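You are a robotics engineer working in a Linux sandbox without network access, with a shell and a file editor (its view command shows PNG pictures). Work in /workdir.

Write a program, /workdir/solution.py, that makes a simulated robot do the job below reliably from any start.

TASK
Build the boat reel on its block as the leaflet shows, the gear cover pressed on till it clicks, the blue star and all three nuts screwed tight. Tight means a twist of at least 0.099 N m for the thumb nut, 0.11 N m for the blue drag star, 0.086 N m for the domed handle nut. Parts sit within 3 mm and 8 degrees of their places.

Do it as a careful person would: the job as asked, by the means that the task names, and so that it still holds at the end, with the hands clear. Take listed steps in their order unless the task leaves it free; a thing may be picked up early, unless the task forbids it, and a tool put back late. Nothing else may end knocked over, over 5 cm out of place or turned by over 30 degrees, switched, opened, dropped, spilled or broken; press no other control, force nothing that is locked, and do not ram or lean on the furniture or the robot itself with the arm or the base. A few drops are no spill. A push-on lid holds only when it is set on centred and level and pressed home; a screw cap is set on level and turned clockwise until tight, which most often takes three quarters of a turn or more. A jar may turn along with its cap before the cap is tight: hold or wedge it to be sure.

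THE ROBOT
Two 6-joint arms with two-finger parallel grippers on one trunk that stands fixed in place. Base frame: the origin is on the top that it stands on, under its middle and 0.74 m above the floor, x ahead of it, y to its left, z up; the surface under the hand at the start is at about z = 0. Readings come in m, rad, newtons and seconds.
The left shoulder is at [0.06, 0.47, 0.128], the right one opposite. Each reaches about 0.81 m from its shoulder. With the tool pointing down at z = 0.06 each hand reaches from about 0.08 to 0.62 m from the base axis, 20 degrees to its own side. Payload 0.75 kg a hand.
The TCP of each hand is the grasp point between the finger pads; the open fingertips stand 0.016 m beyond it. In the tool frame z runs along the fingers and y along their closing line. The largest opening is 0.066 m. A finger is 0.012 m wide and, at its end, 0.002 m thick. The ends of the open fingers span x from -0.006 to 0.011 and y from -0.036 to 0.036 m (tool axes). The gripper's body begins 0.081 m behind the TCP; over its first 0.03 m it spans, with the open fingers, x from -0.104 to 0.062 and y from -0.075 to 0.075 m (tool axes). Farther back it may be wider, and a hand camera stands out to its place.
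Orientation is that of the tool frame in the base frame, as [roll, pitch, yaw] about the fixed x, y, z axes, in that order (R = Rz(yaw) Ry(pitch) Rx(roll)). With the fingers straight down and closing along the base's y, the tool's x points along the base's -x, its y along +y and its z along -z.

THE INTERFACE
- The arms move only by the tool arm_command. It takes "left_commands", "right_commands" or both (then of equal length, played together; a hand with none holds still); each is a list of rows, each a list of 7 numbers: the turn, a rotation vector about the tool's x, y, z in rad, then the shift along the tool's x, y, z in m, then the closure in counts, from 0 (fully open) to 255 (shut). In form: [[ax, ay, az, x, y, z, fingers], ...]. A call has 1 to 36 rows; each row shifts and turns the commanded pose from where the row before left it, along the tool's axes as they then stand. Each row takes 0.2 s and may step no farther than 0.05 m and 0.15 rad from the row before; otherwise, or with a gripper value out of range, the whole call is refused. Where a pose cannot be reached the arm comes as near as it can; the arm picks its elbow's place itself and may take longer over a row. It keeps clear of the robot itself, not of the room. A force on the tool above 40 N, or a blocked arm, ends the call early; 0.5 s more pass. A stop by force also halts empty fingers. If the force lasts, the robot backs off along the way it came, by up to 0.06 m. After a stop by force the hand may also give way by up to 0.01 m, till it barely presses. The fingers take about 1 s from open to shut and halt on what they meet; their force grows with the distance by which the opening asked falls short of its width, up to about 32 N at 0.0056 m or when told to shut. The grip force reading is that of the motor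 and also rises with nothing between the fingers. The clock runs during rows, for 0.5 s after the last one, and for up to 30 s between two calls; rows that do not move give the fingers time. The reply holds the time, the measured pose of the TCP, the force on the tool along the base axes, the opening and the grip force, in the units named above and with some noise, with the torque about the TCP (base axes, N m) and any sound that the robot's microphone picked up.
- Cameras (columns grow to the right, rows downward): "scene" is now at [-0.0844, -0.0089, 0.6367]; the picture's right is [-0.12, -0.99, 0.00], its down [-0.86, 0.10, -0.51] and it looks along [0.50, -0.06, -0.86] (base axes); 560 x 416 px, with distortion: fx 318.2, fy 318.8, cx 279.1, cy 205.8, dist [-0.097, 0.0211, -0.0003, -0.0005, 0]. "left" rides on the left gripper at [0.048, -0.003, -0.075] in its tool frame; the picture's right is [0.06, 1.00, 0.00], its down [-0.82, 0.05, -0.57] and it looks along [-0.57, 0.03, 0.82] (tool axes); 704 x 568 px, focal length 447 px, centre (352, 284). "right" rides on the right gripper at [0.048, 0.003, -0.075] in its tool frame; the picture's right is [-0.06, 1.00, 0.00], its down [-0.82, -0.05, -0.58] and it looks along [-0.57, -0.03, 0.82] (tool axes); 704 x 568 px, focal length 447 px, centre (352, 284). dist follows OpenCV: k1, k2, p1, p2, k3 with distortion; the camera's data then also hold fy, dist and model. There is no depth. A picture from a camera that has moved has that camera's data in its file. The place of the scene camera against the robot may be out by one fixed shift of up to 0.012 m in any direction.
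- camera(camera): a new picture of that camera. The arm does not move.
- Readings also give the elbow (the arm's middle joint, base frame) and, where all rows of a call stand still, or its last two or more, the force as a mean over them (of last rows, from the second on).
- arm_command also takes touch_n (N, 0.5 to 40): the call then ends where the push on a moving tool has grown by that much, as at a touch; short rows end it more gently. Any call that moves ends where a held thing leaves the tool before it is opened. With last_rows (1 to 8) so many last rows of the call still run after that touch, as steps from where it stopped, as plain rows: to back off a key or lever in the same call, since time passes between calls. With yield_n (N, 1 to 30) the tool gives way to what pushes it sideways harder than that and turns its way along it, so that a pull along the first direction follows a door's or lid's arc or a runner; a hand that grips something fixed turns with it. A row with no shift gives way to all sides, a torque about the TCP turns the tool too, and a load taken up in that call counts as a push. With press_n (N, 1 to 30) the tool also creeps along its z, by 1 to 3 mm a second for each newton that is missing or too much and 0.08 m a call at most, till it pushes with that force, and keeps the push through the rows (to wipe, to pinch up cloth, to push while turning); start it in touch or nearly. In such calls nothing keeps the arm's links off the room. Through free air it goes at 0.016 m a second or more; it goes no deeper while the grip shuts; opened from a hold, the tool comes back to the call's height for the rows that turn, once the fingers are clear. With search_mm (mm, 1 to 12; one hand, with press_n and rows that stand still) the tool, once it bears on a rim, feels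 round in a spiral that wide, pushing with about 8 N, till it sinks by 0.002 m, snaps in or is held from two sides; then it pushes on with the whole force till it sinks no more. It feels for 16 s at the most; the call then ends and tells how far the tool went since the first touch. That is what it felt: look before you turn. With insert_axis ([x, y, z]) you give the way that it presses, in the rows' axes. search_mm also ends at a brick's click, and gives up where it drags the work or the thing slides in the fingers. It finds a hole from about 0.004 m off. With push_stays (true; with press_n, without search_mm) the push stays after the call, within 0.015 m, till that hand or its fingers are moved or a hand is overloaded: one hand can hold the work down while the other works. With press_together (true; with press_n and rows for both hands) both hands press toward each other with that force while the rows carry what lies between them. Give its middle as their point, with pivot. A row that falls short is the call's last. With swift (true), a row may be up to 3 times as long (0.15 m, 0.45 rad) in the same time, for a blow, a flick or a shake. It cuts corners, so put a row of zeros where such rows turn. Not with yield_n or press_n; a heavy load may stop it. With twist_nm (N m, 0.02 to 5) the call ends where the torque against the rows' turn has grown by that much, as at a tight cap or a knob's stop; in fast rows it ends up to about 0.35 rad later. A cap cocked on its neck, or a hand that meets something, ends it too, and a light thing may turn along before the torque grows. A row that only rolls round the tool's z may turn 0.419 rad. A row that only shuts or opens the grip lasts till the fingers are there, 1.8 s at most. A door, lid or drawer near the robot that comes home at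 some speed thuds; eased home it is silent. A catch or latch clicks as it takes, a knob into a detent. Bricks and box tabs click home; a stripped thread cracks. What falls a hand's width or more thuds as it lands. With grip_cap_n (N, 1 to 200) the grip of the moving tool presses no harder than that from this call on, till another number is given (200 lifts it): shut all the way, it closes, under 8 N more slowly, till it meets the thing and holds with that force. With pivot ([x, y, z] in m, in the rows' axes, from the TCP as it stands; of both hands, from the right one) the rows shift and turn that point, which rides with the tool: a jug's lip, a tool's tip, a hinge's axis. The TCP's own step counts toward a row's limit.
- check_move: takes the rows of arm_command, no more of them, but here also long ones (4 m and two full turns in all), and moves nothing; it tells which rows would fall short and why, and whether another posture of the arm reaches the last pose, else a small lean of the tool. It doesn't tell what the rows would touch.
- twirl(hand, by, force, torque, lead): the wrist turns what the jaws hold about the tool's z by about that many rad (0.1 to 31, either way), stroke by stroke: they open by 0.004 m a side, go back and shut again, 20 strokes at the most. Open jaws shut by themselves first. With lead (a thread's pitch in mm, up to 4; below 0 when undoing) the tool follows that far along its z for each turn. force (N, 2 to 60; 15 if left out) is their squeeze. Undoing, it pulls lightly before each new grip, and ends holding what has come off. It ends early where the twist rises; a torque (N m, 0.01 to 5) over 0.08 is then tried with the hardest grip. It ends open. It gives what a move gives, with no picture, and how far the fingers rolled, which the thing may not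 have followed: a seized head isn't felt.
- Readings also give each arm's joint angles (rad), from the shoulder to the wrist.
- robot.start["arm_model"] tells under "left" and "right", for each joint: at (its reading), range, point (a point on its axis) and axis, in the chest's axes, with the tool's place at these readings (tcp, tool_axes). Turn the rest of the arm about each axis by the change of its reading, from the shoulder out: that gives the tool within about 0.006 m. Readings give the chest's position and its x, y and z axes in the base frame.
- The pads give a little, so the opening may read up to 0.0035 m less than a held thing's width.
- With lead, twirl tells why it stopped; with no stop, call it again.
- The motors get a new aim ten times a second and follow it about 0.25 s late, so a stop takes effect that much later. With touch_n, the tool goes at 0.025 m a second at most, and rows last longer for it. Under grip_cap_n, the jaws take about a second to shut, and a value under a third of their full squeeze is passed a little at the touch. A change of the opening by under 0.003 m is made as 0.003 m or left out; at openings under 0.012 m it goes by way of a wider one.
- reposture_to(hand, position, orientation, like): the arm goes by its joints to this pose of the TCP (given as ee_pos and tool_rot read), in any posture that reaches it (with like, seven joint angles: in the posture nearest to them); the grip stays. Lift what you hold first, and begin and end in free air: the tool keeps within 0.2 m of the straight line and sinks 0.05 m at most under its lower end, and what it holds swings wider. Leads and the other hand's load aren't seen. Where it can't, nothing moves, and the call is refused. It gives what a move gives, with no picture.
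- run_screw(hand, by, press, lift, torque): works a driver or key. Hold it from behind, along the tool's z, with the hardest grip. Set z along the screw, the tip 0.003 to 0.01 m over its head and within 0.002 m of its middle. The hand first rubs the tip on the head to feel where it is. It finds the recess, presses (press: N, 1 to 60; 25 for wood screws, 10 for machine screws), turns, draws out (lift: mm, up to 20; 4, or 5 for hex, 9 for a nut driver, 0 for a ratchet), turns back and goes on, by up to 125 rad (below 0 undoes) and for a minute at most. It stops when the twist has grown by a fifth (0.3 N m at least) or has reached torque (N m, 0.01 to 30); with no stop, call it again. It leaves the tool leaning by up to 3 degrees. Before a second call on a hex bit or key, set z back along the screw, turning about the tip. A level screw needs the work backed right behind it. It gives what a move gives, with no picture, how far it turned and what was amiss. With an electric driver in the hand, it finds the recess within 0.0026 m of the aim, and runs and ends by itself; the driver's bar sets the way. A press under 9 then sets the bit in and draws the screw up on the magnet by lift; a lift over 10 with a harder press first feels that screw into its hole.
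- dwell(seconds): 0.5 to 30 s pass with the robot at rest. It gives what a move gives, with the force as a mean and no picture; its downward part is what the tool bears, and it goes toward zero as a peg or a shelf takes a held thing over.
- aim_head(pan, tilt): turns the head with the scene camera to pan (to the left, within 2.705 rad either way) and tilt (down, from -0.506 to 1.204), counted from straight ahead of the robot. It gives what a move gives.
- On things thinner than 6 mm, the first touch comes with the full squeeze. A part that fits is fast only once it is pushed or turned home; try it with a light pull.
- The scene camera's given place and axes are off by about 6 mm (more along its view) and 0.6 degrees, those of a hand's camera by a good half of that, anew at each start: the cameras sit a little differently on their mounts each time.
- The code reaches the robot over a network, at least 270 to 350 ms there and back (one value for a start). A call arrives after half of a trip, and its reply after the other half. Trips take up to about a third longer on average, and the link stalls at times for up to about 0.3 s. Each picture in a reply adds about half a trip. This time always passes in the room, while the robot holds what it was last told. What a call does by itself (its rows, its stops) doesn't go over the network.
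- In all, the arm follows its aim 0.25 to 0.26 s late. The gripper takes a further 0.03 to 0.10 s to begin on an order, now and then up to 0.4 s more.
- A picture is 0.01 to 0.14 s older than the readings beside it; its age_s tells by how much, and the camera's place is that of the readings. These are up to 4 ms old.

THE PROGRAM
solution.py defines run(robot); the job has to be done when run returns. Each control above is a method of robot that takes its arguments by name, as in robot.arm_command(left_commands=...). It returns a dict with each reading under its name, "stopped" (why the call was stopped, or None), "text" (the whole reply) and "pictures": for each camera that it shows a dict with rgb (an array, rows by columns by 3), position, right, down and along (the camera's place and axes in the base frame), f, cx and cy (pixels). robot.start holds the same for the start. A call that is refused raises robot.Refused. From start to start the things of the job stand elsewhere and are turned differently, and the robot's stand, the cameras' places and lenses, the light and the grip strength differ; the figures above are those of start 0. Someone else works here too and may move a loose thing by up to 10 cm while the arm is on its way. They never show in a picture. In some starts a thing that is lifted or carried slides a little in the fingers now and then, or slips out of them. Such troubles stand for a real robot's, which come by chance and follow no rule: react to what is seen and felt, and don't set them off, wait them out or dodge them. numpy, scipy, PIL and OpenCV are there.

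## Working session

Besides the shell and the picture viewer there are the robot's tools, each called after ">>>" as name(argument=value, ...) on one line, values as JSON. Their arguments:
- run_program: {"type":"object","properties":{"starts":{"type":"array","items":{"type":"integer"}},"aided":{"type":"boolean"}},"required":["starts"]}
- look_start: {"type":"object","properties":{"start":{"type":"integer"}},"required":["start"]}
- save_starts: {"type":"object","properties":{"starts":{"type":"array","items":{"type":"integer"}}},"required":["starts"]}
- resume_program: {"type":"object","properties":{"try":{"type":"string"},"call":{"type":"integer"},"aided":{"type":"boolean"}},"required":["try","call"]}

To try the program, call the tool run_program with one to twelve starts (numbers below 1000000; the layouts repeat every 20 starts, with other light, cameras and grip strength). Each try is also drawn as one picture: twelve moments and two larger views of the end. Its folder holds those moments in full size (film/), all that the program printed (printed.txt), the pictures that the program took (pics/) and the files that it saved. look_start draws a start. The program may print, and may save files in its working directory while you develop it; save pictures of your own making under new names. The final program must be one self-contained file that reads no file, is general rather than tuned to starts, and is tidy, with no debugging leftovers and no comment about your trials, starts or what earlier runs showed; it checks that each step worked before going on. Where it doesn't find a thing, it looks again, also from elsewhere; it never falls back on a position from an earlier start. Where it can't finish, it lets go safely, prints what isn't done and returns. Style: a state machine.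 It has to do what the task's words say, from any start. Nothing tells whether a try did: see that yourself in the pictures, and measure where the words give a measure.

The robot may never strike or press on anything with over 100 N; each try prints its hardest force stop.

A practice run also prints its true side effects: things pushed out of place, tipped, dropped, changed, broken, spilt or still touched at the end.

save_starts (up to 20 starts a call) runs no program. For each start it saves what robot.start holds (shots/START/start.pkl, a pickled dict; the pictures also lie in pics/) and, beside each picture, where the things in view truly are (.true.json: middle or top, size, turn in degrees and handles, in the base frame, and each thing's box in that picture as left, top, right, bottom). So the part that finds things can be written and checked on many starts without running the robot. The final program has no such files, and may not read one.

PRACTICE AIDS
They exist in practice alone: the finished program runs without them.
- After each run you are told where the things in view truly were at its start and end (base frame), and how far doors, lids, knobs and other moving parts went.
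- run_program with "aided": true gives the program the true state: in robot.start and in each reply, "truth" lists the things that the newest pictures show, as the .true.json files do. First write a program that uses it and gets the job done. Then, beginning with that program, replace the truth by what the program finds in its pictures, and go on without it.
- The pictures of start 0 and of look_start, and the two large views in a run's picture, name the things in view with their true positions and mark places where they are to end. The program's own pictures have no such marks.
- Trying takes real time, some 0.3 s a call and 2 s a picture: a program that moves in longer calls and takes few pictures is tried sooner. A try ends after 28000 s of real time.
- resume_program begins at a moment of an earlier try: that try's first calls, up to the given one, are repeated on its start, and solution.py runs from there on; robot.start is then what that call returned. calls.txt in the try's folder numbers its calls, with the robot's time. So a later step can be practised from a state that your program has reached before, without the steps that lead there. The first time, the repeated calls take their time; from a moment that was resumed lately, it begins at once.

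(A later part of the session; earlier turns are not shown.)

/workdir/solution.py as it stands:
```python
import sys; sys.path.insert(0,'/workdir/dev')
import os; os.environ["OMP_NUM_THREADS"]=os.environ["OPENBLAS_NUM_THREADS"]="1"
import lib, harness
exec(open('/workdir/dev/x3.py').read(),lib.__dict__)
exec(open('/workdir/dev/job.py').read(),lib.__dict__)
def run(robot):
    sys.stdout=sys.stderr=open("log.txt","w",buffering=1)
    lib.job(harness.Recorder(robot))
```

```bash
cd /workdir && cp ck/solution_038.py solution.py; for s in 2 15 18 13; do echo == $s; sed -n '/^TEST/,$p' runs/040_start$s/log.txt | grep -E "^TEST|^  (close|set_down|refind|put_back)|^[A-Z_]+: |CMP|look .* (pick|carry) |Trace|Error" | cut -c1-150 | awk '{ if ($1=="look") print "     ",$3,$(NF-9),$(NF-8),$(NF-7),$(NF-6),$(NF-5),$(NF-4),$(NF-3),$(NF-2); else print substr($0,1,90)}' | grep -v "^ *carry\|^  close" ; done | head -190
```

```text
== 2
TEST gear cover w 30 bank -2 lean 27
      pick 0.1 -0. 0.1 0. 0. -0.1] sup 0.89/120
PICK: the fingers did not close on the gear cover
TEST gear cover w 60 bank 2 lean 17
      pick -0.1 -0.1 -0.2 0. -0. ] sup 0.96/98
      pick 0.2 -0.2 -0.3 -0.3 0.1 0.1] sup 0.98/92
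      pick 0.1 0.1 -0.1 -0.1 0.1 -0.2] sup 0.98/92
  set_down : t=301 gap 66.0 Mz 0.06 Fz -8 part [-0.4  0.4 -0.1] tilt 0.2 yaw -0.1 tip [-0.
TEST gear cover w 30 bank -7 lean 42
      pick -0. 0.1 -0.1 0.1 0. ] sup 0.86/97
PICK: the fingers did not close on the gear cover
TEST gear cover w 47 bank -7 lean 42
      pick [-0.1 -0.1 -0.1 0.1 -0.1 0.2] sup 0.85/111
      pick [-0.2 -0.7 -0.5 0.1 0.9 0.8] sup 0.88/103
      pick 0.1 -0. -0.3 -0. -0. -0.2] sup 0.87/103
  set_down : t=383 gap 61.4 Mz 0.02 Fz -7 part [-0.8 -0.6  0.4] tilt 0.2 yaw -0.0 tip [ 0.
TEST sleeve w 14 bank -13 lean 28
      pick [-0. 0. 0. 0. 0. -0.] sup 0.95/56
      pick 0.4 1. 0.1 2.5 -1.6 1.6] sup 0.88/31
      pick 0.1 -0. -0.2 0.6 0. 0.3] sup 0.96/31
  set_down : t=432 gap 27.3 Mz -0.15 Fz -6 part [ 0.9 -1.7  0.3] tilt 0.1 yaw 0.4 tip [ 3.
TEST domed nut None
TEST pinion w 13 bank -15 lean 30
      pick 0. 0. -0.1 -0.1 -0. ] sup 0.71/29
      pick 0.9 0. 1.1 -1.6 1. ] sup 0.84/20
      pick 0.1 0. -0.2 0.2 -0.2 0.2] sup 0.65/19
  set_down : t=473 gap 23.9 Mz 0.10 Fz -8 part [-1.4 -2.7  0.1] tilt 0.6 yaw 0.3 tip [ 0.3
TEST gear cover w 60 bank 6 lean 28
      pick [-0. -0. -0. 0. 0. 0.] sup 0.97/98
      pick 0.8 0.2 0.2 -0. -0. ] sup 0.98/94
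      pick 0. -0. -0.1 -0. -0. ] sup 0.97/94
  set_down : t=511 gap 66.0 Mz -0.21 Fz -6 part [ 0.5 -0.1  0.4] tilt 0.3 yaw -0.1 tip [ 0
== 15
TEST gear cover w 30 bank -5 lean 26
      pick [-0. 0. 0. 0.1 -0.1 -0.1] sup 0.86/92
      pick 0. 0.] sup 0.37/84 frame 0.00/0 ABSENT ['gear
  refind : t=236 gap 28.3 Mz 0.06 Fz 2 part [ -85.9 -308.7    0.1] tilt 0.1 yaw -143.8 tip
      pick -0. -0.1 -0. 0. 0. ] sup 0.92/80
  set_down : t=266 gap 44.5 Mz -0.08 Fz -8 part [0.2 0.9 0.3] tilt 0.1 yaw 0.4 tip [-1.  3
TEST gear cover w 60 bank -3 lean 16
      pick 0. 0. 0. 0.1 -0. ] sup 0.98/97
      pick -0.1 -0.2 0. -0. -0. ] sup 0.98/96
      pick 0. -0. -0. -0.1 0. ] sup 0.98/96
  set_down : t=305 gap 66.0 Mz -0.10 Fz -8 part [0.8 1.2 0.2] tilt 0.2 yaw -0.2 tip [ 0.8 
TEST gear cover w 30 bank 1 lean 41
      pick 0. -0. 0.2 -0. -0. ] sup 0.97/100
PICK: the fingers did not close on the gear cover
TEST gear cover w 47 bank 9 lean 42
      pick -0. 0. -0.1 -0.2 0. ] sup 0.96/112
      pick 0.2 0.6 0.2 -0.4 -0.1 -0.3] sup 0.96/100
      pick [-0.2 0.1 0.1 -0.4 -0.1 -0.4] sup 0.97/100
  set_down : t=376 gap 61.5 Mz -0.25 Fz -8 part [ 0.1  0.1 -0. ] tilt 0.5 yaw -0.6 tip [-3
TEST sleeve w 14 bank -13 lean 28
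      pick 0. -0. 0. 0.1 -0.1 0.1] sup 0.93/59
      pick 0.4 0.6 -0.7 3.2 0.1 1.3] sup 0.86/32
      pick 0.2 -0.4 -0.8 2.1 -0.6 0.8] sup 0.86/31
  set_down : t=412 gap 28.1 Mz -0.18 Fz -9 part [-0.  -1.3  0.1] tilt 0.9 yaw -0.6 tip [ 1
TEST domed nut None
TEST pinion w 13 bank -15 lean 36
      pick -0. 0. -0.] sup 0.79/30 frame 0.00/0 ABSENT
      pick 1.2 -1.8 1.5] sup 0.76/21 frame 0.00/0 ABSENT
      pick 0. -0.1 -0.1 0.5 -0.1 0.4] sup 0.74/21
  set_down : t=477 gap 26.8 Mz 0.22 Fz -4 part [-0.1 -1.6 -0.1] tilt 0.6 yaw 0.2 tip [-0.6
TEST gear cover w 60 bank 7 lean 27
      pick -0. -0. -0. 0.1 0. ] sup 0.98/97
      pick -0.4 0.3 0.1 0.1 0. ] sup 0.98/94
      pick 0. -0. -0. -0.2 0. ] sup 0.98/94
  set_down : t=518 gap 66.0 Mz -0.17 Fz -8 part [0.3 0.9 0.1] tilt 0.7 yaw -0.4 tip [-0.2 
== 18
TEST gear cover w 30 bank 2 lean 34
PICK: the gear cover is not where it was
TEST gear cover None
TEST gear cover w 30 bank -8 lean 43
      pick -0.1 0. 0.1 -0. -0. ] sup 0.70/95
PICK: the fingers did not close on the gear cover
TEST gear cover w 47 bank 11 lean 40
      pick 0. 0.1 -0. -0. 0.1 0.2] sup 0.78/110
      pick [-0.3 2. -0.4 -3.6 -0.3 -0.6] sup 0.78/96
      pick 0.1 -0.4 -0.2 0.2 -0. ] sup 0.73/102
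  set_down : t=358 gap 61.4 Mz -0.24 Fz -7 part [-0.   0.8  0.1] tilt 0.1 yaw 0.2 tip [ 3.
TEST sleeve w 14 bank -13 lean 28
      pick 0. 0.2 0.2 0.1 0. ] sup 0.95/60
      pick 2.3 -0.2 1.2] sup 0.87/31 frame 0.00/0 ABSENT
      pick 0.1 -0.3 -0.9 1.6 -1.2 0.8] sup 0.83/33
  set_down : t=398 gap 28.2 Mz -0.11 Fz -8 part [-1.3 -1.8  0.3] tilt 0.3 yaw 0.4 tip [-0.
TEST domed nut None
TEST pinion w 13 bank -15 lean 36
      pick 0.1 0. ] sup 0.69/31 frame 0.00/0 ABSENT
      pick ] sup 0.41/21 frame 0.00/0 ABSENT ['crank 0.37/19',
  refind : t=435 gap 11.2 Mz -0.07 Fz 2 part [102.6 -68.7  14.5] tilt 1.0 yaw 119.8 tip [1
      pick -0. -0. ] sup 0.39/18 frame 0.00/0 ABSENT
  refind : t=441 gap 11.2 Mz -0.12 Fz -7 part [ 96.8 -69.5  27.2] tilt 1.9 yaw 120.1 tip [
  refind : t=458 gap 11.2 Mz -0.26 Fz 4 part [ 0.5 -0.5 16.9] tilt 0.2 yaw -0.1 tip [-0.1 
CARRY: the pinion is not to be made out
  refind : t=467 gap 11.2 Mz -0.22 Fz 3 part [ 1.4  1.9 19.9] tilt 6.9 yaw -0.3 tip [ 0.6 
  refind : t=472 gap 11.2 Mz 0.10 Fz 1 part [-1.3  1.7 22.9] tilt 9.6 yaw -2.4 tip [-0.7 -
  put_back : t=498 gap 27.3 Mz -0.07 Fz -8 part [   3.6 -121.     8. ] tilt 6.4 yaw 87.3 t
CARRY: the pinion lay badly in the fingers
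TEST gear cover w 60 bank 6 lean 27
      pick [-0. 0. -0. 0. 0. 0.] sup 0.98/99
      pick 0.4 -0. -0. 0.1 0. ] sup 0.98/93
      pick 0. -0.1 -0.1 -0.1 -0. ] sup 0.97/93
  set_down : t=556 gap 66.0 Mz -0.13 Fz -7 part [0.7 0.7 0.1] tilt 0.5 yaw -0.4 tip [-0.8 
== 13
TEST gear cover w 30 bank 2 lean 26
      pick -0. 0.1 -0. 0.1 0. ] sup 0.97/101
PICK: the fingers did not close on the gear cover
TEST gear cover w 60 bank 1 lean 16
      pick 0. 0.2 0. 0.1 -0. ] sup 0.98/104
      pick [-0.3 0.3 -0.3 -1.3 0.1 -1.5] sup 0.97/98
      pick 0.2 0.1 -0.2 -0.4 0. -0.5] sup 0.96/99
  set_down : t=308 gap 66.1 Mz 0.13 Fz -9 part [-0.8 -1.9 -0.3] tilt 0.3 yaw 0.3 tip [-1.1
TEST gear cover w 30 bank 1 lean 41
      pick 0.1 0.1 -0.1 -0.3 -0. ] sup 0.94/98
PICK: the fingers did not close on the gear cover
TEST gear cover w 47 bank 9 lean 42
      pick -0. 0. -0.1 -0.3 -0. ] sup 0.96/107
      pick [-0.1 0.4 -0. -0.4 -0.1 -0.4] sup 0.97/94
      pick [-0. 0.1 -0. -0.2 -0.1 -0.2] sup 0.98/93
  set_down : t=386 gap 60.8 Mz -0.01 Fz -7 part [-0.6 -0.8 -0.1] tilt 0.8 yaw -0.4 tip [-3
TEST sleeve None
TEST domed nut None
TEST pinion w 13 bank 16 lean 27
      pick sup 0.71/28 frame 0.97/4 ABSENT ['leaflet 0.01/17', 'side
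      pick sup 0.39/18 frame 0.96/4 ABSENT ['leaflet 0.00/15', 'side
  refind : t=408 gap 10.9 Mz -0.05 Fz 1 part [39.3 70.7 17. ] tilt 7.2 yaw 45.0 tip [42.3 
      pick -0.9 -0.3 0.3] sup 0.77/19 frame 0.00/0 ABSENT
  set_down : t=429 gap 18.8 Mz -0.15 Fz -7 part [-1.   0.6  0.1] tilt 1.5 yaw -0.2 tip [ 2
TEST gear cover w 60 bank 6 lean 28
      pick 0. -0. 0. -0.1 0. ] sup 0.98/98
      pick 0.6 0.2 0.2 -0.1 0. ] sup 0.99/93
      pick [-0. 0.1 -0. -0.2 -0.2 -0.1] sup 0.98/93
  set_down : t=464 gap 66.1 Mz -0.11 Fz -7 part [-0.9 -0.3 -0.2] tilt 0.7 yaw -0.0 tip [-1
```

```bash
cd /workdir && sed -n '/^TEST pinion/,/^TEST gear/p' runs/040_start18/log.txt | cut -c1-170 | head -24; sed -n '/^TEST pinion/,/^TEST gear/p' runs/040_start13/log.txt | cut -c1-170 | head -14; cat tools/L.py; grep -h -A8 "^TEST gear cover w 30" runs/040_start*/log.txt | grep "close :" | cut -c1-60
```

```text
TEST pinion w 13 bank -15 lean 36
PICK pinion left t=398 call 150 cpu 48 real 348 cost 17.2 from [102. -69.  14.] tilt 0
    look 52 reach l: arm [-0.8 -1.4  0.7] free pinion [ 0.2  0.1  0.1  0.2  0.2 -0.1] sup 0.80/24 frame 0.00/0 
    look 53 reach l: arm [ 0.1  0.3 -0.5] free pinion [-0.   0.   0.1  0.2  0.2 -0. ] sup 0.72/28 frame 0.00/0 
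    look 54 pick l: arm [-0.3  0.  -0.4] free pinion [-0.   0.   0.1  0.   0.1  0. ] sup 0.69/31 frame 0.00/0 ABSENT ['crank 0.40/20']
  close : t=435 gap 11.2 Mz -0.07 Fz 2 part [102.6 -68.7  14.5] tilt 0.9 yaw 119.8 tip [102.1 -69.6  20. ] lean 36 roll 2.78 
    look 55 pick l: arm [0.2 0.  0. ] held pinion [-0.   0.2 -0.1  0.   0.  -0. ] sup 0.41/21 frame 0.00/0 ABSENT ['crank 0.37/19', 'pinion 0.41/21']
  refind : t=435 gap 11.2 Mz -0.07 Fz 2 part [102.6 -68.7  14.5] tilt 1.0 yaw 119.8 tip [102.3 -69.6  20. ] lean 36 roll 2.78 
    look 56 pick l: arm [ 0.  -0.3  0.5] held pinion [-0.1 -0.   0.1  0.  -0.  -0. ] sup 0.39/18 frame 0.00/0 ABSENT ['pinion 0.39/18']
  refind : t=441 gap 11.2 Mz -0.12 Fz -7 part [ 96.8 -69.5  27.2] tilt 1.9 yaw 120.1 tip [ 96.5 -70.6  32.7] lean 35 roll 2.81 
  pick : t=441 gap 11.2 Mz -0.12 Fz -7 part [ 96.8 -69.5  27.2] tilt 1.9 yaw 120.1 tip [ 96.5 -70.6  32.7] lean 35 roll 2.81 
CARRY pinion left t=441 call 166 cpu 53 real 384
    look 57 carry l: arm [-0.3 -0.1 -0.2] held pinion [ 0. -0.  0.  0.  0. -0.] sup 0.22/20 frame 0.28/20 ABSENT ['pinion 0.22/20']
  refind : t=458 gap 11.2 Mz -0.26 Fz 4 part [ 0.5 -0.5 16.9] tilt 0.2 yaw -0.1 tip [-0.1  0.3 22.5] lean 37 roll -0.86 
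  carry 4.0: t=458 gap 11.2 Mz -0.26 Fz 4 part [ 0.5 -0.5 16.9] tilt 0.2 yaw -0.1 tip [-0.1  0.3 22.5] lean 37 roll -0.86 
CARRY: the pinion is not to be made out
RECOVER pinion left t=458 call 169 cpu 55 real 401 | None
CARRY pinion left t=464 call 171 cpu 55 real 405
    look 58 carry l: arm [-0.2  0.2  0.5] held pinion [ 0.1  1.7 -0.6  3.3 -3.8  3.9] sup 0.57/22 frame 0.44/21 
  refind : t=467 gap 11.2 Mz -0.22 Fz 3 part [ 1.4  1.9 19.9] tilt 6.9 yaw -0.3 tip [ 0.6  1.  25.5] lean 37 roll -0.86 
  carry 4.0: t=467 gap 11.2 Mz -0.22 Fz 3 part [ 1.4  1.9 19.9] tilt 6.9 yaw -0.3 tip [ 0.6  1.  25.5] lean 37 roll -0.86 
CARRY pinion left t=467 call 173 cpu 57 real 410
    look 59 carry l: arm [ 0.1 -0.2 -0.2] held pinion [ 0.2 -0.1 -0.4  0.8  0.   0.5] sup 0.55/22 frame 0.30/23 
    look 60 refind l: arm [ 0.1 -0.1  0. ] held pinion [-0.2  0.2 -0.4 -0.3 -0.3 -0.1] sup 0.68/23 frame 0.30/23 
TEST pinion w 13 bank 16 lean 27
PICK pinion right t=386 call 159 cpu 41 real 341 cost 17.5 from [39. 72. 14.] tilt 1
    look 51 reach r: arm [-0.4 -0.3 -0.6] free pinion [-0.1  0.   0.1 -0.2 -0.2  0. ] sup 0.65/29 frame 0.00/0 ABSENT ['leaflet 0.24/21']
    look 52 reach r: arm [0.1 0.  0.2] free pinion [ 0.  -0.   0.1 -0.2 -0.2  0. ] sup 0.66/30 frame 0.00/0 ABSENT ['leaflet 0.08/19']
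    look 53 pick r: arm [ 0.1 -0.1 -0.3] free pinion [ 0.1 -0.1  0.1 -0.2 -0.1  0. ] sup 0.71/28 frame 0.97/4 ABSENT ['leaflet 0.01/17', 'side plate 0.32/17']
  close : t=408 gap 10.9 Mz -0.05 Fz 1 part [39.2 71.7 14.2] tilt 1.1 yaw 45.0 tip [42.4 74.8 20.7] lean 27 roll 0.30 
    look 54 pick r: arm [-0.2 -0.   0. ] held pinion [-0.1 -0.1  0.  -0.   0.   0. ] sup 0.39/18 frame 0.96/4 ABSENT ['leaflet 0.00/15', 'side plate 0.35/20', 'pinion 0.3
    look 55 refind r: arm [0.  0.1 0.1] held pinion [-0.2  0.2  0.3 -2.3  0.   0.9] sup 0.81/19 frame 0.71/3 ABSENT ['leaflet 0.01/14', 'side plate 0.31/20']
  refind : t=408 gap 10.9 Mz -0.05 Fz 1 part [39.3 70.7 17. ] tilt 7.2 yaw 45.0 tip [42.3 74.8 20.8] lean 27 roll 0.30 
    look 56 pick r: arm [-0.2 -0.1 -0.1] held pinion [-0.2  0.2  0.2 -0.9 -0.3  0.3] sup 0.77/19 frame 0.00/0 ABSENT ['leaflet 0.13/18']
  pick : t=415 gap 10.9 Mz -0.08 Fz -9 part [42.6 66.2 33.6] tilt 8.1 yaw 44.8 tip [45.6 70.1 37.5] lean 26 roll 0.30 
CARRY pinion right t=415 call 174 cpu 46 real 370
    look 57 carry r: arm [ 0.2 -0.2 -0.4] held pinion [-0.   0.3  0.2 -1.3 -0.2  0.5] sup 0.76/18 frame 0.55/55 
    look 58 carry r: arm [-0.1 -0.3 -0.2] held pinion [ 0.1  0.2 -0.  -0.9  0.1  0.4] sup 0.78/18 frame 0.39/32 
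import sys,glob; from PIL import Image
run=sys.argv[1]; d=sorted(glob.glob(f'/workdir/runs/{run}*'))[-1]; ns=[int(a) for a in sys.argv[2:]]
ims=[Image.open(f'{d}/L{n:03d}.jpg').crop((102,60,602,500)) for n in ns]; c=min(len(ims),3); W=Image.new('RGB',(500*c,440*((len(ims)+c-1)//c)))
for k,i in enumerate(ims): W.paste(i,(k%c*500,k//c*440))
W.save('/workdir/pics/m.png')
  close : t=245 gap 34.4 Mz 0.03 Fz 0 part [ -20.8 -326.    
  close : t=339 gap 40.3 Mz 0.08 Fz -0 part [ -10.8 -154.7  
  close : t=236 gap 28.3 Mz 0.06 Fz 2 part [ -85.8 -314.6   
  close : t=328 gap 38.0 Mz 0.11 Fz 2 part [  -9.3 -150.7   
  close : t=301 gap 35.0 Mz -0.23 Fz -1 part [-184.3 -180.2 
  close : t=241 gap 0.0 Mz -0.15 Fz 2 part [ -82.7 -303.2   
  close : t=322 gap 37.2 Mz -0.25 Fz -1 part [ -10.2 -151.7 
```

```bash
cd /workdir; md5sum solution.py ck/solution_038.py; wc -l solution.py; ls src; diff -r src ck/src_038
```

```text
0e3618f52f95d8d98f117cd8f6e74d9a  solution.py
0e3618f52f95d8d98f117cd8f6e74d9a  ck/solution_038.py
2403 solution.py
00_head.py
10_geometry.py
20_shapes.py
30_vision.py
35_parts.py
40_belief.py
50_arm.py
52_kinds.py
55_plan.py
58_find.py
60_cell.py
65_search.py
70_hand.py
80_job.py
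doc.txt
diff -r src/52_kinds.py ck/src_038/52_kinds.py
43,44c43
<     part the same. stand is the place (x, y, z) on the board that is made to hold it. spares are
<     further grips, for need: each has a place along y, a width, a side and how far that may be off.
---
>     part the same. stand is the place (x, y, z) on the board that is made to hold it.
48c47
<                  torque=0.0, snaps=False, stand=None, spares=()):
---
>                  torque=0.0, snaps=False, stand=None):
52c51
<         self.two_ended, self.torque, self.snaps, self.spares = two_ended, torque, snaps, spares
---
>         self.two_ended, self.torque, self.snaps = two_ended, torque, snaps
82,95d80
<     def rough_holds(self):
<         """Holds that only serve to fetch a part out of a corner: far leaning, askew, or by a spare grip."""
<         rng, holds = np.random.default_rng(0), []
<         grips = self.spares or [(self.grip[1] / MM, self.width / MM, side, 7.5 * (self.twins == ROUND)) for side in self.sides]
<         for k in range(24000 // self.twins):
<             y, width, side, leeway = grips[k % len(grips)]
<             lean = rng.uniform(-180, 180) if self.rolls and k % 2 else rng.uniform(-54, 54)
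<             short, aside = rng.uniform(0, self.depth - self.least), rng.uniform(-3, 3)
<             bank = rng.uniform(-1, 1) * min(math.atan2(2 * (self.depth - self.least - short), width), 24 * DEG)
<             R = rot_z((side + rng.uniform(-leeway, leeway)) * DEG) @ DOWN @ rot_x(bank) @ rot_y(lean * DEG)
<             holds.append(Hold([0, y, self.grip[2] / MM], R, [2.5 + aside, 0, 16 - self.depth + short], width * MM,
<                               6 + 0.4 * short + 0.15 * aside ** 2 + abs(y) / 10))
<         return holds
< 
121,122c106
<              snaps=True, spares=[(y, width, side + half, leeway) for half in (0, 180)
<                                  for y, width, side, leeway in ((0, 47, 90, 26), (6.8, 60.5, 0, 10), (27, 30, 90, 8))]),
---
>              snaps=True),
diff -r src/55_plan.py ck/src_038/55_plan.py
107c107
< def hold_costs(arm, terrain, fingers, poses, holds, rise=HOVER, care=0.5, upright=0.0):
---
> def hold_costs(arm, terrain, kind, poses, holds, rise=HOVER, care=0.5, upright=0.0):
118c118
<     cost[k] += terrain.crowding(fingers, p[k], R[k])
---
>     cost[k] += terrain.crowding(kind.fingers, p[k], R[k])
120c120
<     cost[k] += terrain.crowding(fingers, p[k] + 0.6 * HOVER * approach(R[k]), R[k])
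---
>     cost[k] += terrain.crowding(kind.fingers, p[k] + 0.6 * HOVER * approach(R[k]), R[k])
136c136
<         return hold_costs(arm, self.terrain, self.kind.fingers, [pose.shifted(leave * UP) for pose in self.seats], holds,
---
>         return hold_costs(arm, self.terrain, self.kind, [pose.shifted(leave * UP) for pose in self.seats], holds,
145c145
<         return np.vstack([costs, hold_costs(arm, self.terrain, self.kind.fingers, stages, holds) + self.stage_values[:, None]])
---
>         return np.vstack([costs, hold_costs(arm, self.terrain, self.kind, stages, holds) + self.stage_values[:, None]])
161c161
<         costs = [hold_costs(arm, self.terrain, kind.fingers, self.stages, kind.holds) for arm in self.arms]
---
>         costs = [hold_costs(arm, self.terrain, kind, self.stages, kind.holds) for arm in self.arms]
172,173c172
<         options, widths = [(np.inf, None)], [hold.width for hold in holds] + [self.kind.height] * bool(self.kind.rolls)
<         fingers = finger_points(min(hold.width for hold in holds), min(max(widths) + 6 * MM, OPEN))
---
>         options = [(np.inf, None)]
175c174
<             picks = hold_costs(arm, self.terrain, fingers, likenesses, holds) + [hold.cost for hold in holds]
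---
>             picks = hold_costs(arm, self.terrain, self.kind, likenesses, holds) + [hold.cost for hold in holds]
196,198d194
<         if best is None:
<             self.straight = False
<             self.cost, best = self._best_grasp(likenesses, self.kind.rough_holds(), shun)
diff -r src/80_job.py ck/src_038/80_job.py
81,82d80
<             part, self.troubles = self.loose(seat)[0], self.troubles + 2
<             self.give_up(part, [(cell.board, [part.pose])])
```

```bash
cd /workdir; cat src/52_kinds.py; cat dev/job.py; ls dev tools runs | head -150
```

```text
# ---------------------------------------------------------------- how each kind of part is held, and where it goes

LEANS = (0, -10, 10, -20, 20, -30, 30, -40, 40, 50)
SMALL_LEANS = (-3, 3, -5, 5, -7, 7, -8.5, 8.5)
TIPPING_LEANS = (-43, 47, -50, 90, -90, 130, 137, 140, -130, -133, -140, 180)
ROUND = 24


def rim_points(x0, x1, y0, y1, z, spacing):
    """Points round a level rectangle, in m; all is given in mm."""
    xs, ys = (np.linspace(a, b, math.ceil((b - a) / spacing) + 1) for a, b in ((x0, x1), (y0, y1)))
    return np.array([(x, y, z) for x in xs for y in ys if x in (xs[0], xs[-1]) or y in (ys[0], ys[-1])]) * MM


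def finger_points(width, gap):
    """The room that the fingers need to close from gap to width, in the tool frame."""
    one = np.vstack([rim_points(-2.6 - 0.358 * back, 7.6 + 0.2 * back, width * 500, gap * 500 + 2 + 0.447 * back,
                                16 - back, 5 + back / 5) for back in (0, 3, 7, 12, 18, 25, 33, 43, 55, 70)])
    return np.vstack([one, one * [1, -1, 1]])


HAND_POINTS = np.vstack(
    [rim_points(-28, 28, -75, 75, z, 15) for z in (-70, -95)] + [rim_points(-9, 9, -60, 60, -70, 15)]
    + [rim_points(-104, -28, -22, 22, z, 15) for z in (-85, -112, -140)]
    + [rim_points(36, 62, -20, 20, z, 14) for z in (-66, -100)]
    + [rim_points(-35, 35, -35, 35, z, 24) for z in (-130, -165, -200, -235)])
HAND_CORNERS = np.array([[-104, 0, -110], [62, 0, -80], [0, 75, -80], [0, -75, -80]]) * MM


class Hold(Pose):
    """The tool's pose in a part's axes, with the width between the fingers and a cost for being insecure."""

    def __init__(self, point, R, pad, width, cost):
        super().__init__((np.array(point) - R @ pad) * MM, R)
        self.width, self.cost = width, cost


class Kind:
    """A kind of part. Lengths are given in mm.

    The fingers close across width at the point grip, along the part's y turned by each of sides, with
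    their tips depth beyond it, or least at need. twins is the number of turns about z that leave the
    part the same. stand is the place (x, y, z) on the board that is made to hold it. spares are
    further grips, for need: each has a place along y, a width, a side and how far that may be off.
    """

    def __init__(self, name, shape, colour, width, grip, depth, least, twins=ROUND, sides=(0,), two_ended=False,
                 torque=0.0, snaps=False, stand=None, spares=()):
        self.name, self.shape, self.colour, self.width, self.twins = name, shape, colour, width * MM, twins
        self.stand = stand and Pose(np.array(stand) * MM)
        self.grip, self.depth, self.least, self.sides = np.array(grip) * MM, depth, least, sides
        self.two_ended, self.torque, self.snaps, self.spares = two_ended, torque, snaps, spares
        self.height, self.radius = shape.skin[:, 2].max(), np.linalg.norm(shape.skin[:, :2], axis=1).max()
        self.middle = (shape.skin.min(axis=0) + shape.skin.max(axis=0)) / 2
        self.size = np.linalg.norm(shape.skin - self.middle, axis=1).max()
        self.rolls = twins == ROUND and self.height > 1.3 * self.radius
        self.fingers = finger_points(self.width, min(max(self.width, self.height * self.rolls) + 6 * MM, OPEN))
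        leans = LEANS + SMALL_LEANS * bool(torque) + TIPPING_LEANS * bool(self.rolls)
        self.holds = [self._hold(side, lean, short, higher=(self.middle - self.grip)[2] / MM * (abs(lean) > 60))
                      for side in sides for lean in leans for short in (0, 2)]

    def _hold(self, side, lean, short, aside=0.0, higher=0.0, spin=0.0):
        R = rot_z((side + spin) * DEG) @ DOWN @ rot_y(lean * DEG)
        middle = 0.5 if self.torque and abs(lean) < 15 else 2.5
        cost = 0.4 * short + 0.15 * aside ** 2 + 0.1 * higher ** 2 + abs(wrap(side, 90)) / 20
        return Hold(self.grip / MM + higher * UP, R, [middle + aside, 0, 16 - self.depth + short], self.width, cost)

    def odd_holds(self, count=500):
        """Less usual holds, for a part in a tight spot: off the middle, shallow, or by its ends."""
        rng, holds = np.random.default_rng(0), []
        for k in range(count):
            lean = rng.uniform(-180, 180) if self.rolls and k % 2 else rng.uniform(-45, 52)
            lying = 50 < abs(lean) < 130
            holds.append(self._hold(rng.choice(self.sides), lean, rng.uniform(0, self.depth - self.least), rng.uniform(-3, 3),
                                    rng.uniform(-3, 3) * lying, rng.uniform(-7.5, 7.5) * (self.twins == ROUND)))
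            if self.rolls and k % 5 == 0:
                side, aside = rng.choice([1, -1]), rng.uniform(-3, 3)
                R = rot_z(rng.uniform(-0.8, 0.8)) @ np.array([[0, 0, 1], [side, 0, 0], [0, side, 0]])
                holds.append(Hold(self.height * 500 * UP, R, [2.5 + aside, 0, rng.uniform(11, 14)], self.height, 1 + 0.15 * aside ** 2))
        return holds

    def rough_holds(self):
        """Holds that only serve to fetch a part out of a corner: far leaning, askew, or by a spare grip."""
        rng, holds = np.random.default_rng(0), []
        grips = self.spares or [(self.grip[1] / MM, self.width / MM, side, 7.5 * (self.twins == ROUND)) for side in self.sides]
        for k in range(24000 // self.twins):
            y, width, side, leeway = grips[k % len(grips)]
            lean = rng.uniform(-180, 180) if self.rolls and k % 2 else rng.uniform(-54, 54)
            short, aside = rng.uniform(0, self.depth - self.least), rng.uniform(-3, 3)
            bank = rng.uniform(-1, 1) * min(math.atan2(2 * (self.depth - self.least - short), width), 24 * DEG)
            R = rot_z((side + rng.uniform(-leeway, leeway)) * DEG) @ DOWN @ rot_x(bank) @ rot_y(lean * DEG)
            holds.append(Hold([0, y, self.grip[2] / MM], R, [2.5 + aside, 0, 16 - self.depth + short], width * MM,
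                              6 + 0.4 * short + 0.15 * aside ** 2 + abs(y) / 10))
        return holds

    def ways(self):
        """The ways in which the part rests on a level top: for each, its orientations all round."""
        ways = [[np.eye(3)] if self.twins == ROUND else [rot_z(yaw * DEG) for yaw in range(0, 360 // self.twins, 15)]]
        if self.rolls:
            ways.append([rot_z(yaw * DEG) @ rot_y(math.pi / 2) for yaw in range(0, 180 if self.two_ended else 360, 15)])
        return ways + [[rot_y(math.pi)]] * (self.name == "thumb nut")

    def likenesses(self, pose):
        """The poses in which the part is the same as in this one. A round one gets its y level."""
        if self.twins == ROUND and pose.tilt > 2 * DEG:
            pose = pose * Pose(R=rot_z(math.atan2(pose.R[2, 1], pose.R[2, 0])))
        ends = [Pose()] + [Pose([0, 0, self.height], rot_y(math.pi))] * self.two_ended
        return [pose * end * Pose(R=rot_z(2 * math.pi * k / self.twins)) for end in ends for k in range(self.twins)]


def make_kinds():
    return {kind.name: kind for kind in (
        Kind("spool", spool_shape(), ANY, 49.4, (0, 0, 32), 10, 5, two_ended=True),
        Kind("side plate", plate_shape(), RED, 57.4, (0, -9, 4), 6, 2, twins=1, sides=(90, -90), stand=(0, 189.6, 21)),
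        Kind("thumb nut", thumb_nut_shape(), LIGHT, 15.8, (0, 0, 9.5), 5, 0, torque=0.099),
        Kind("main gear", gear_shape(), BRASS, 35.8, (0, 0, 6), 3.5, 0.5, two_ended=True, stand=(90, 170, 14)),
        Kind("pinion", pinion_shape(), LIGHT, 12.8, (0, 0, 8), 4.5, 0, two_ended=True),
        Kind("black disc", black_disc_shape(), DARK, 30, (0, 0, 2), 3.5, 0.5, two_ended=True, stand=(85, 85, 21)),
        Kind("steel disc", steel_disc_shape(), LIGHT, 30, (0, 0, 2), 3.5, 0.5, two_ended=True, stand=(85, 0, 21)),
        Kind("gear cover", cover_shape(), DARK, 47, (0, 1, 16), 8, -1, twins=1, sides=(90, -90, 75, 105, -75, -105),
             snaps=True, spares=[(y, width, side + half, leeway) for half in (0, 180)
                                 for y, width, side, leeway in ((0, 47, 90, 26), (6.8, 60.5, 0, 10), (27, 30, 90, 8))]),
        Kind("sleeve", sleeve_shape(), BRASS, 13.8, (0, 0, 10.5), 4.5, 0, two_ended=True),
        Kind("drag star", star_shape(), BLUE, 42.2, (0, -4.9, 4.5), 5.5, 2, twins=5, sides=(0, 180), torque=0.11,
             stand=(-100, -194, 21)),
        Kind("crank", crank_shape(), ANY, 17.6, (0, 0, 2), 3.5, 0.5, twins=2, sides=(90,), stand=(80, -149.5, 21)),
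        Kind("domed nut", domed_nut_shape(), BRASS, 15.8, (0, 0, 6), 3.5, 0.5, torque=0.086))}


class Seat:
    """Where a part goes: on a pin of the host, at (x, y, z) in the host's axes. Lengths are given in mm.

    rims are the heights of the ends and shoulders that it has to pass, and leave is how far over the
    seat it is let go or its thread starts.
    """

    def __init__(self, kind, host, x, y, z, rims, leave):
        self.kind, self.host, self.point = kind, host, np.array([x, y, z]) * MM
        self.rims, self.leave = [(rim - z) * MM for rim in rims], leave * MM
        self.top = self.rims[0]


SEATED = 2.6 * MM

# In the leaflet's order.
SEATS = (
    Seat("spool", "frame", 0, 0, 43.6, [106.4], 2),
    Seat("side plate", "frame", 0, 0, 84.5, [106.4, 102.3], 1.5),
    Seat("thumb nut", "frame", 21.9, 23.7, 92.5, [102.3], 6),
    Seat("thumb nut", "frame", -21.9, 23.7, 92.5, [102.3], 6),
    Seat("main gear", "side plate", 0, -24.5, 8, [64, 53.5], 2),
    Seat("pinion", "frame", 0, 0, 92.5, [106.4, 101.5], 3),
    Seat("black disc", "side plate", 0, -24.5, 17, [64, 53.5], 5),
    Seat("steel disc", "side plate", 0, -24.5, 21, [64, 53.5], 3),
    Seat("gear cover", "side plate", 0, -24.5, 8, [64, 14], 2),
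    Seat("sleeve", "side plate", 0, -24.5, 25, [64, 53.5], 4),
    Seat("drag star", "side plate", 0, -24.5, 41, [64, 53.5], 7),
    Seat("crank", "side plate", 0, -24.5, 53.5, [64], 2),
    Seat("domed nut", "side plate", 0, -24.5, 56.8, [64], 5))
def job(robot):
    tests=[('gear cover',lambda h:h.width<.04,25),('gear cover',lambda h:h.width>.055,15),('gear cover',lambda h:h.width<.04,40),
           ('gear cover',lambda h:.04<h.width<.055 and abs(h.R[2,1])>.13 and abs(h.R[1,1])>.3,40),
           ('sleeve',lambda h:abs(h.R[2,1])>.2,25),('domed nut',lambda h:abs(h.R[2,1])>.15,25),('pinion',lambda h:abs(h.R[2,1])>.25,25),('gear cover',lambda h:h.width>.055 and abs(h.R[2,1])>.1,25)]
    def choose(j):
        JOB[0]=j; cell=j.cell; j.hand=None; j.troubles=0; compare(cell)
        while tests:
            name,ok,lean=tests.pop(0); part=([p for p in cell.parts if p.kind.name==name]+[None])[0]
            if not part: continue
            seat=cell.seat_for(part); plan=Plan(cell.arms,cell.terrain(part),part.kind,seat,cell.place_of(seat),False); plan._add_stages(part.pose.tilt>1)
            H=[h for h in part.kind.rough_holds() if ok(h) and abs(h.R[2,2])<math.cos(lean*DEG)]
            plan.cost,best=plan._best_grasp(part.kind.likenesses(part.pose),H,())
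            print('TEST',name,best and 'w %.0f bank %.0f lean %.0f'%(best[2].width*1e3,math.asin((best[1]*best[2]).R[2,1])/DEG,math.acos(-(best[1]*best[2]).R[2,2])/DEG))
            if best: j.plan,j.grasp,j.hand=plan,best[:3],Handling(cell,best[0],part); return State.PICK
        return State.FINISH
    Job.choose=choose
    try: run(robot)
    except Exception:
        import traceback; traceback.print_exc()
dev:
__pycache__
ba.py
body.pkl
d1.pkl
d2.pkl
d3.pkl
d4.pkl
d5.pkl
d6.pkl
fit1.py
fit2.py
fit3.py
fit5.py
fit_fingers.py
harness.py
job.py
job_full.py
kin.py
lib.py
model0.py
model1.py
reach.pkl
replay.py
seg.py
stub.py
sv.py
t1.py
t10.py
t11.py
t12.py
t13.py
t2.py
t3.py
t4.py
t5.py
t6.py
t7.py
t8.py
t9.py
t_body.py
t_ease.py
t_fake.py
t_far.py
t_find.py
t_moved.py
t_plan.py
t_relock.py
t_spots.py
t_why.py
track.py
truthpose.py
views.py
x1.py
x2.py
x3.py
xlib.py

runs:
002_start1
003_start0
004_start3
005_start19
005_start2
006_start3
007_start2
008_start2
009_start2
010_start2
010_start3
011_start0
012_start19
012_start2
012_start5
013_start19
013_start5
014_start5
015_start5
016_start5
017_start11
018_start11
019_start11
019_start5
020_start11
021_start11
022_start11
023_start11
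024_start11
025_start11
026_start11
026_start5
027_start11
027_start13
028_start13
029_start0
029_start1
029_start10
029_start12
029_start14
029_start19
029_start2
029_start3
029_start4
029_start6
029_start7
029_start8
032_start12
032_start20
032_start21
032_start22
032_start23
032_start24
032_start26
032_start27
032_start28
032_start30
032_start39
032_start5
033_start0
034_start40
034_start42
034_start46
034_start48
034_start49
034_start51
034_start53
034_start54
034_start55
034_start56
034_start57
034_start58
035_start0
036_start57
037_start61
037_start63
037_start64
037_start65
037_start67
037_start68
037_start70
037_start71
037_start72
037_start75
037_start77
037_start79
038_start80
038_start81
038_start82
038_start83
038_start84
```

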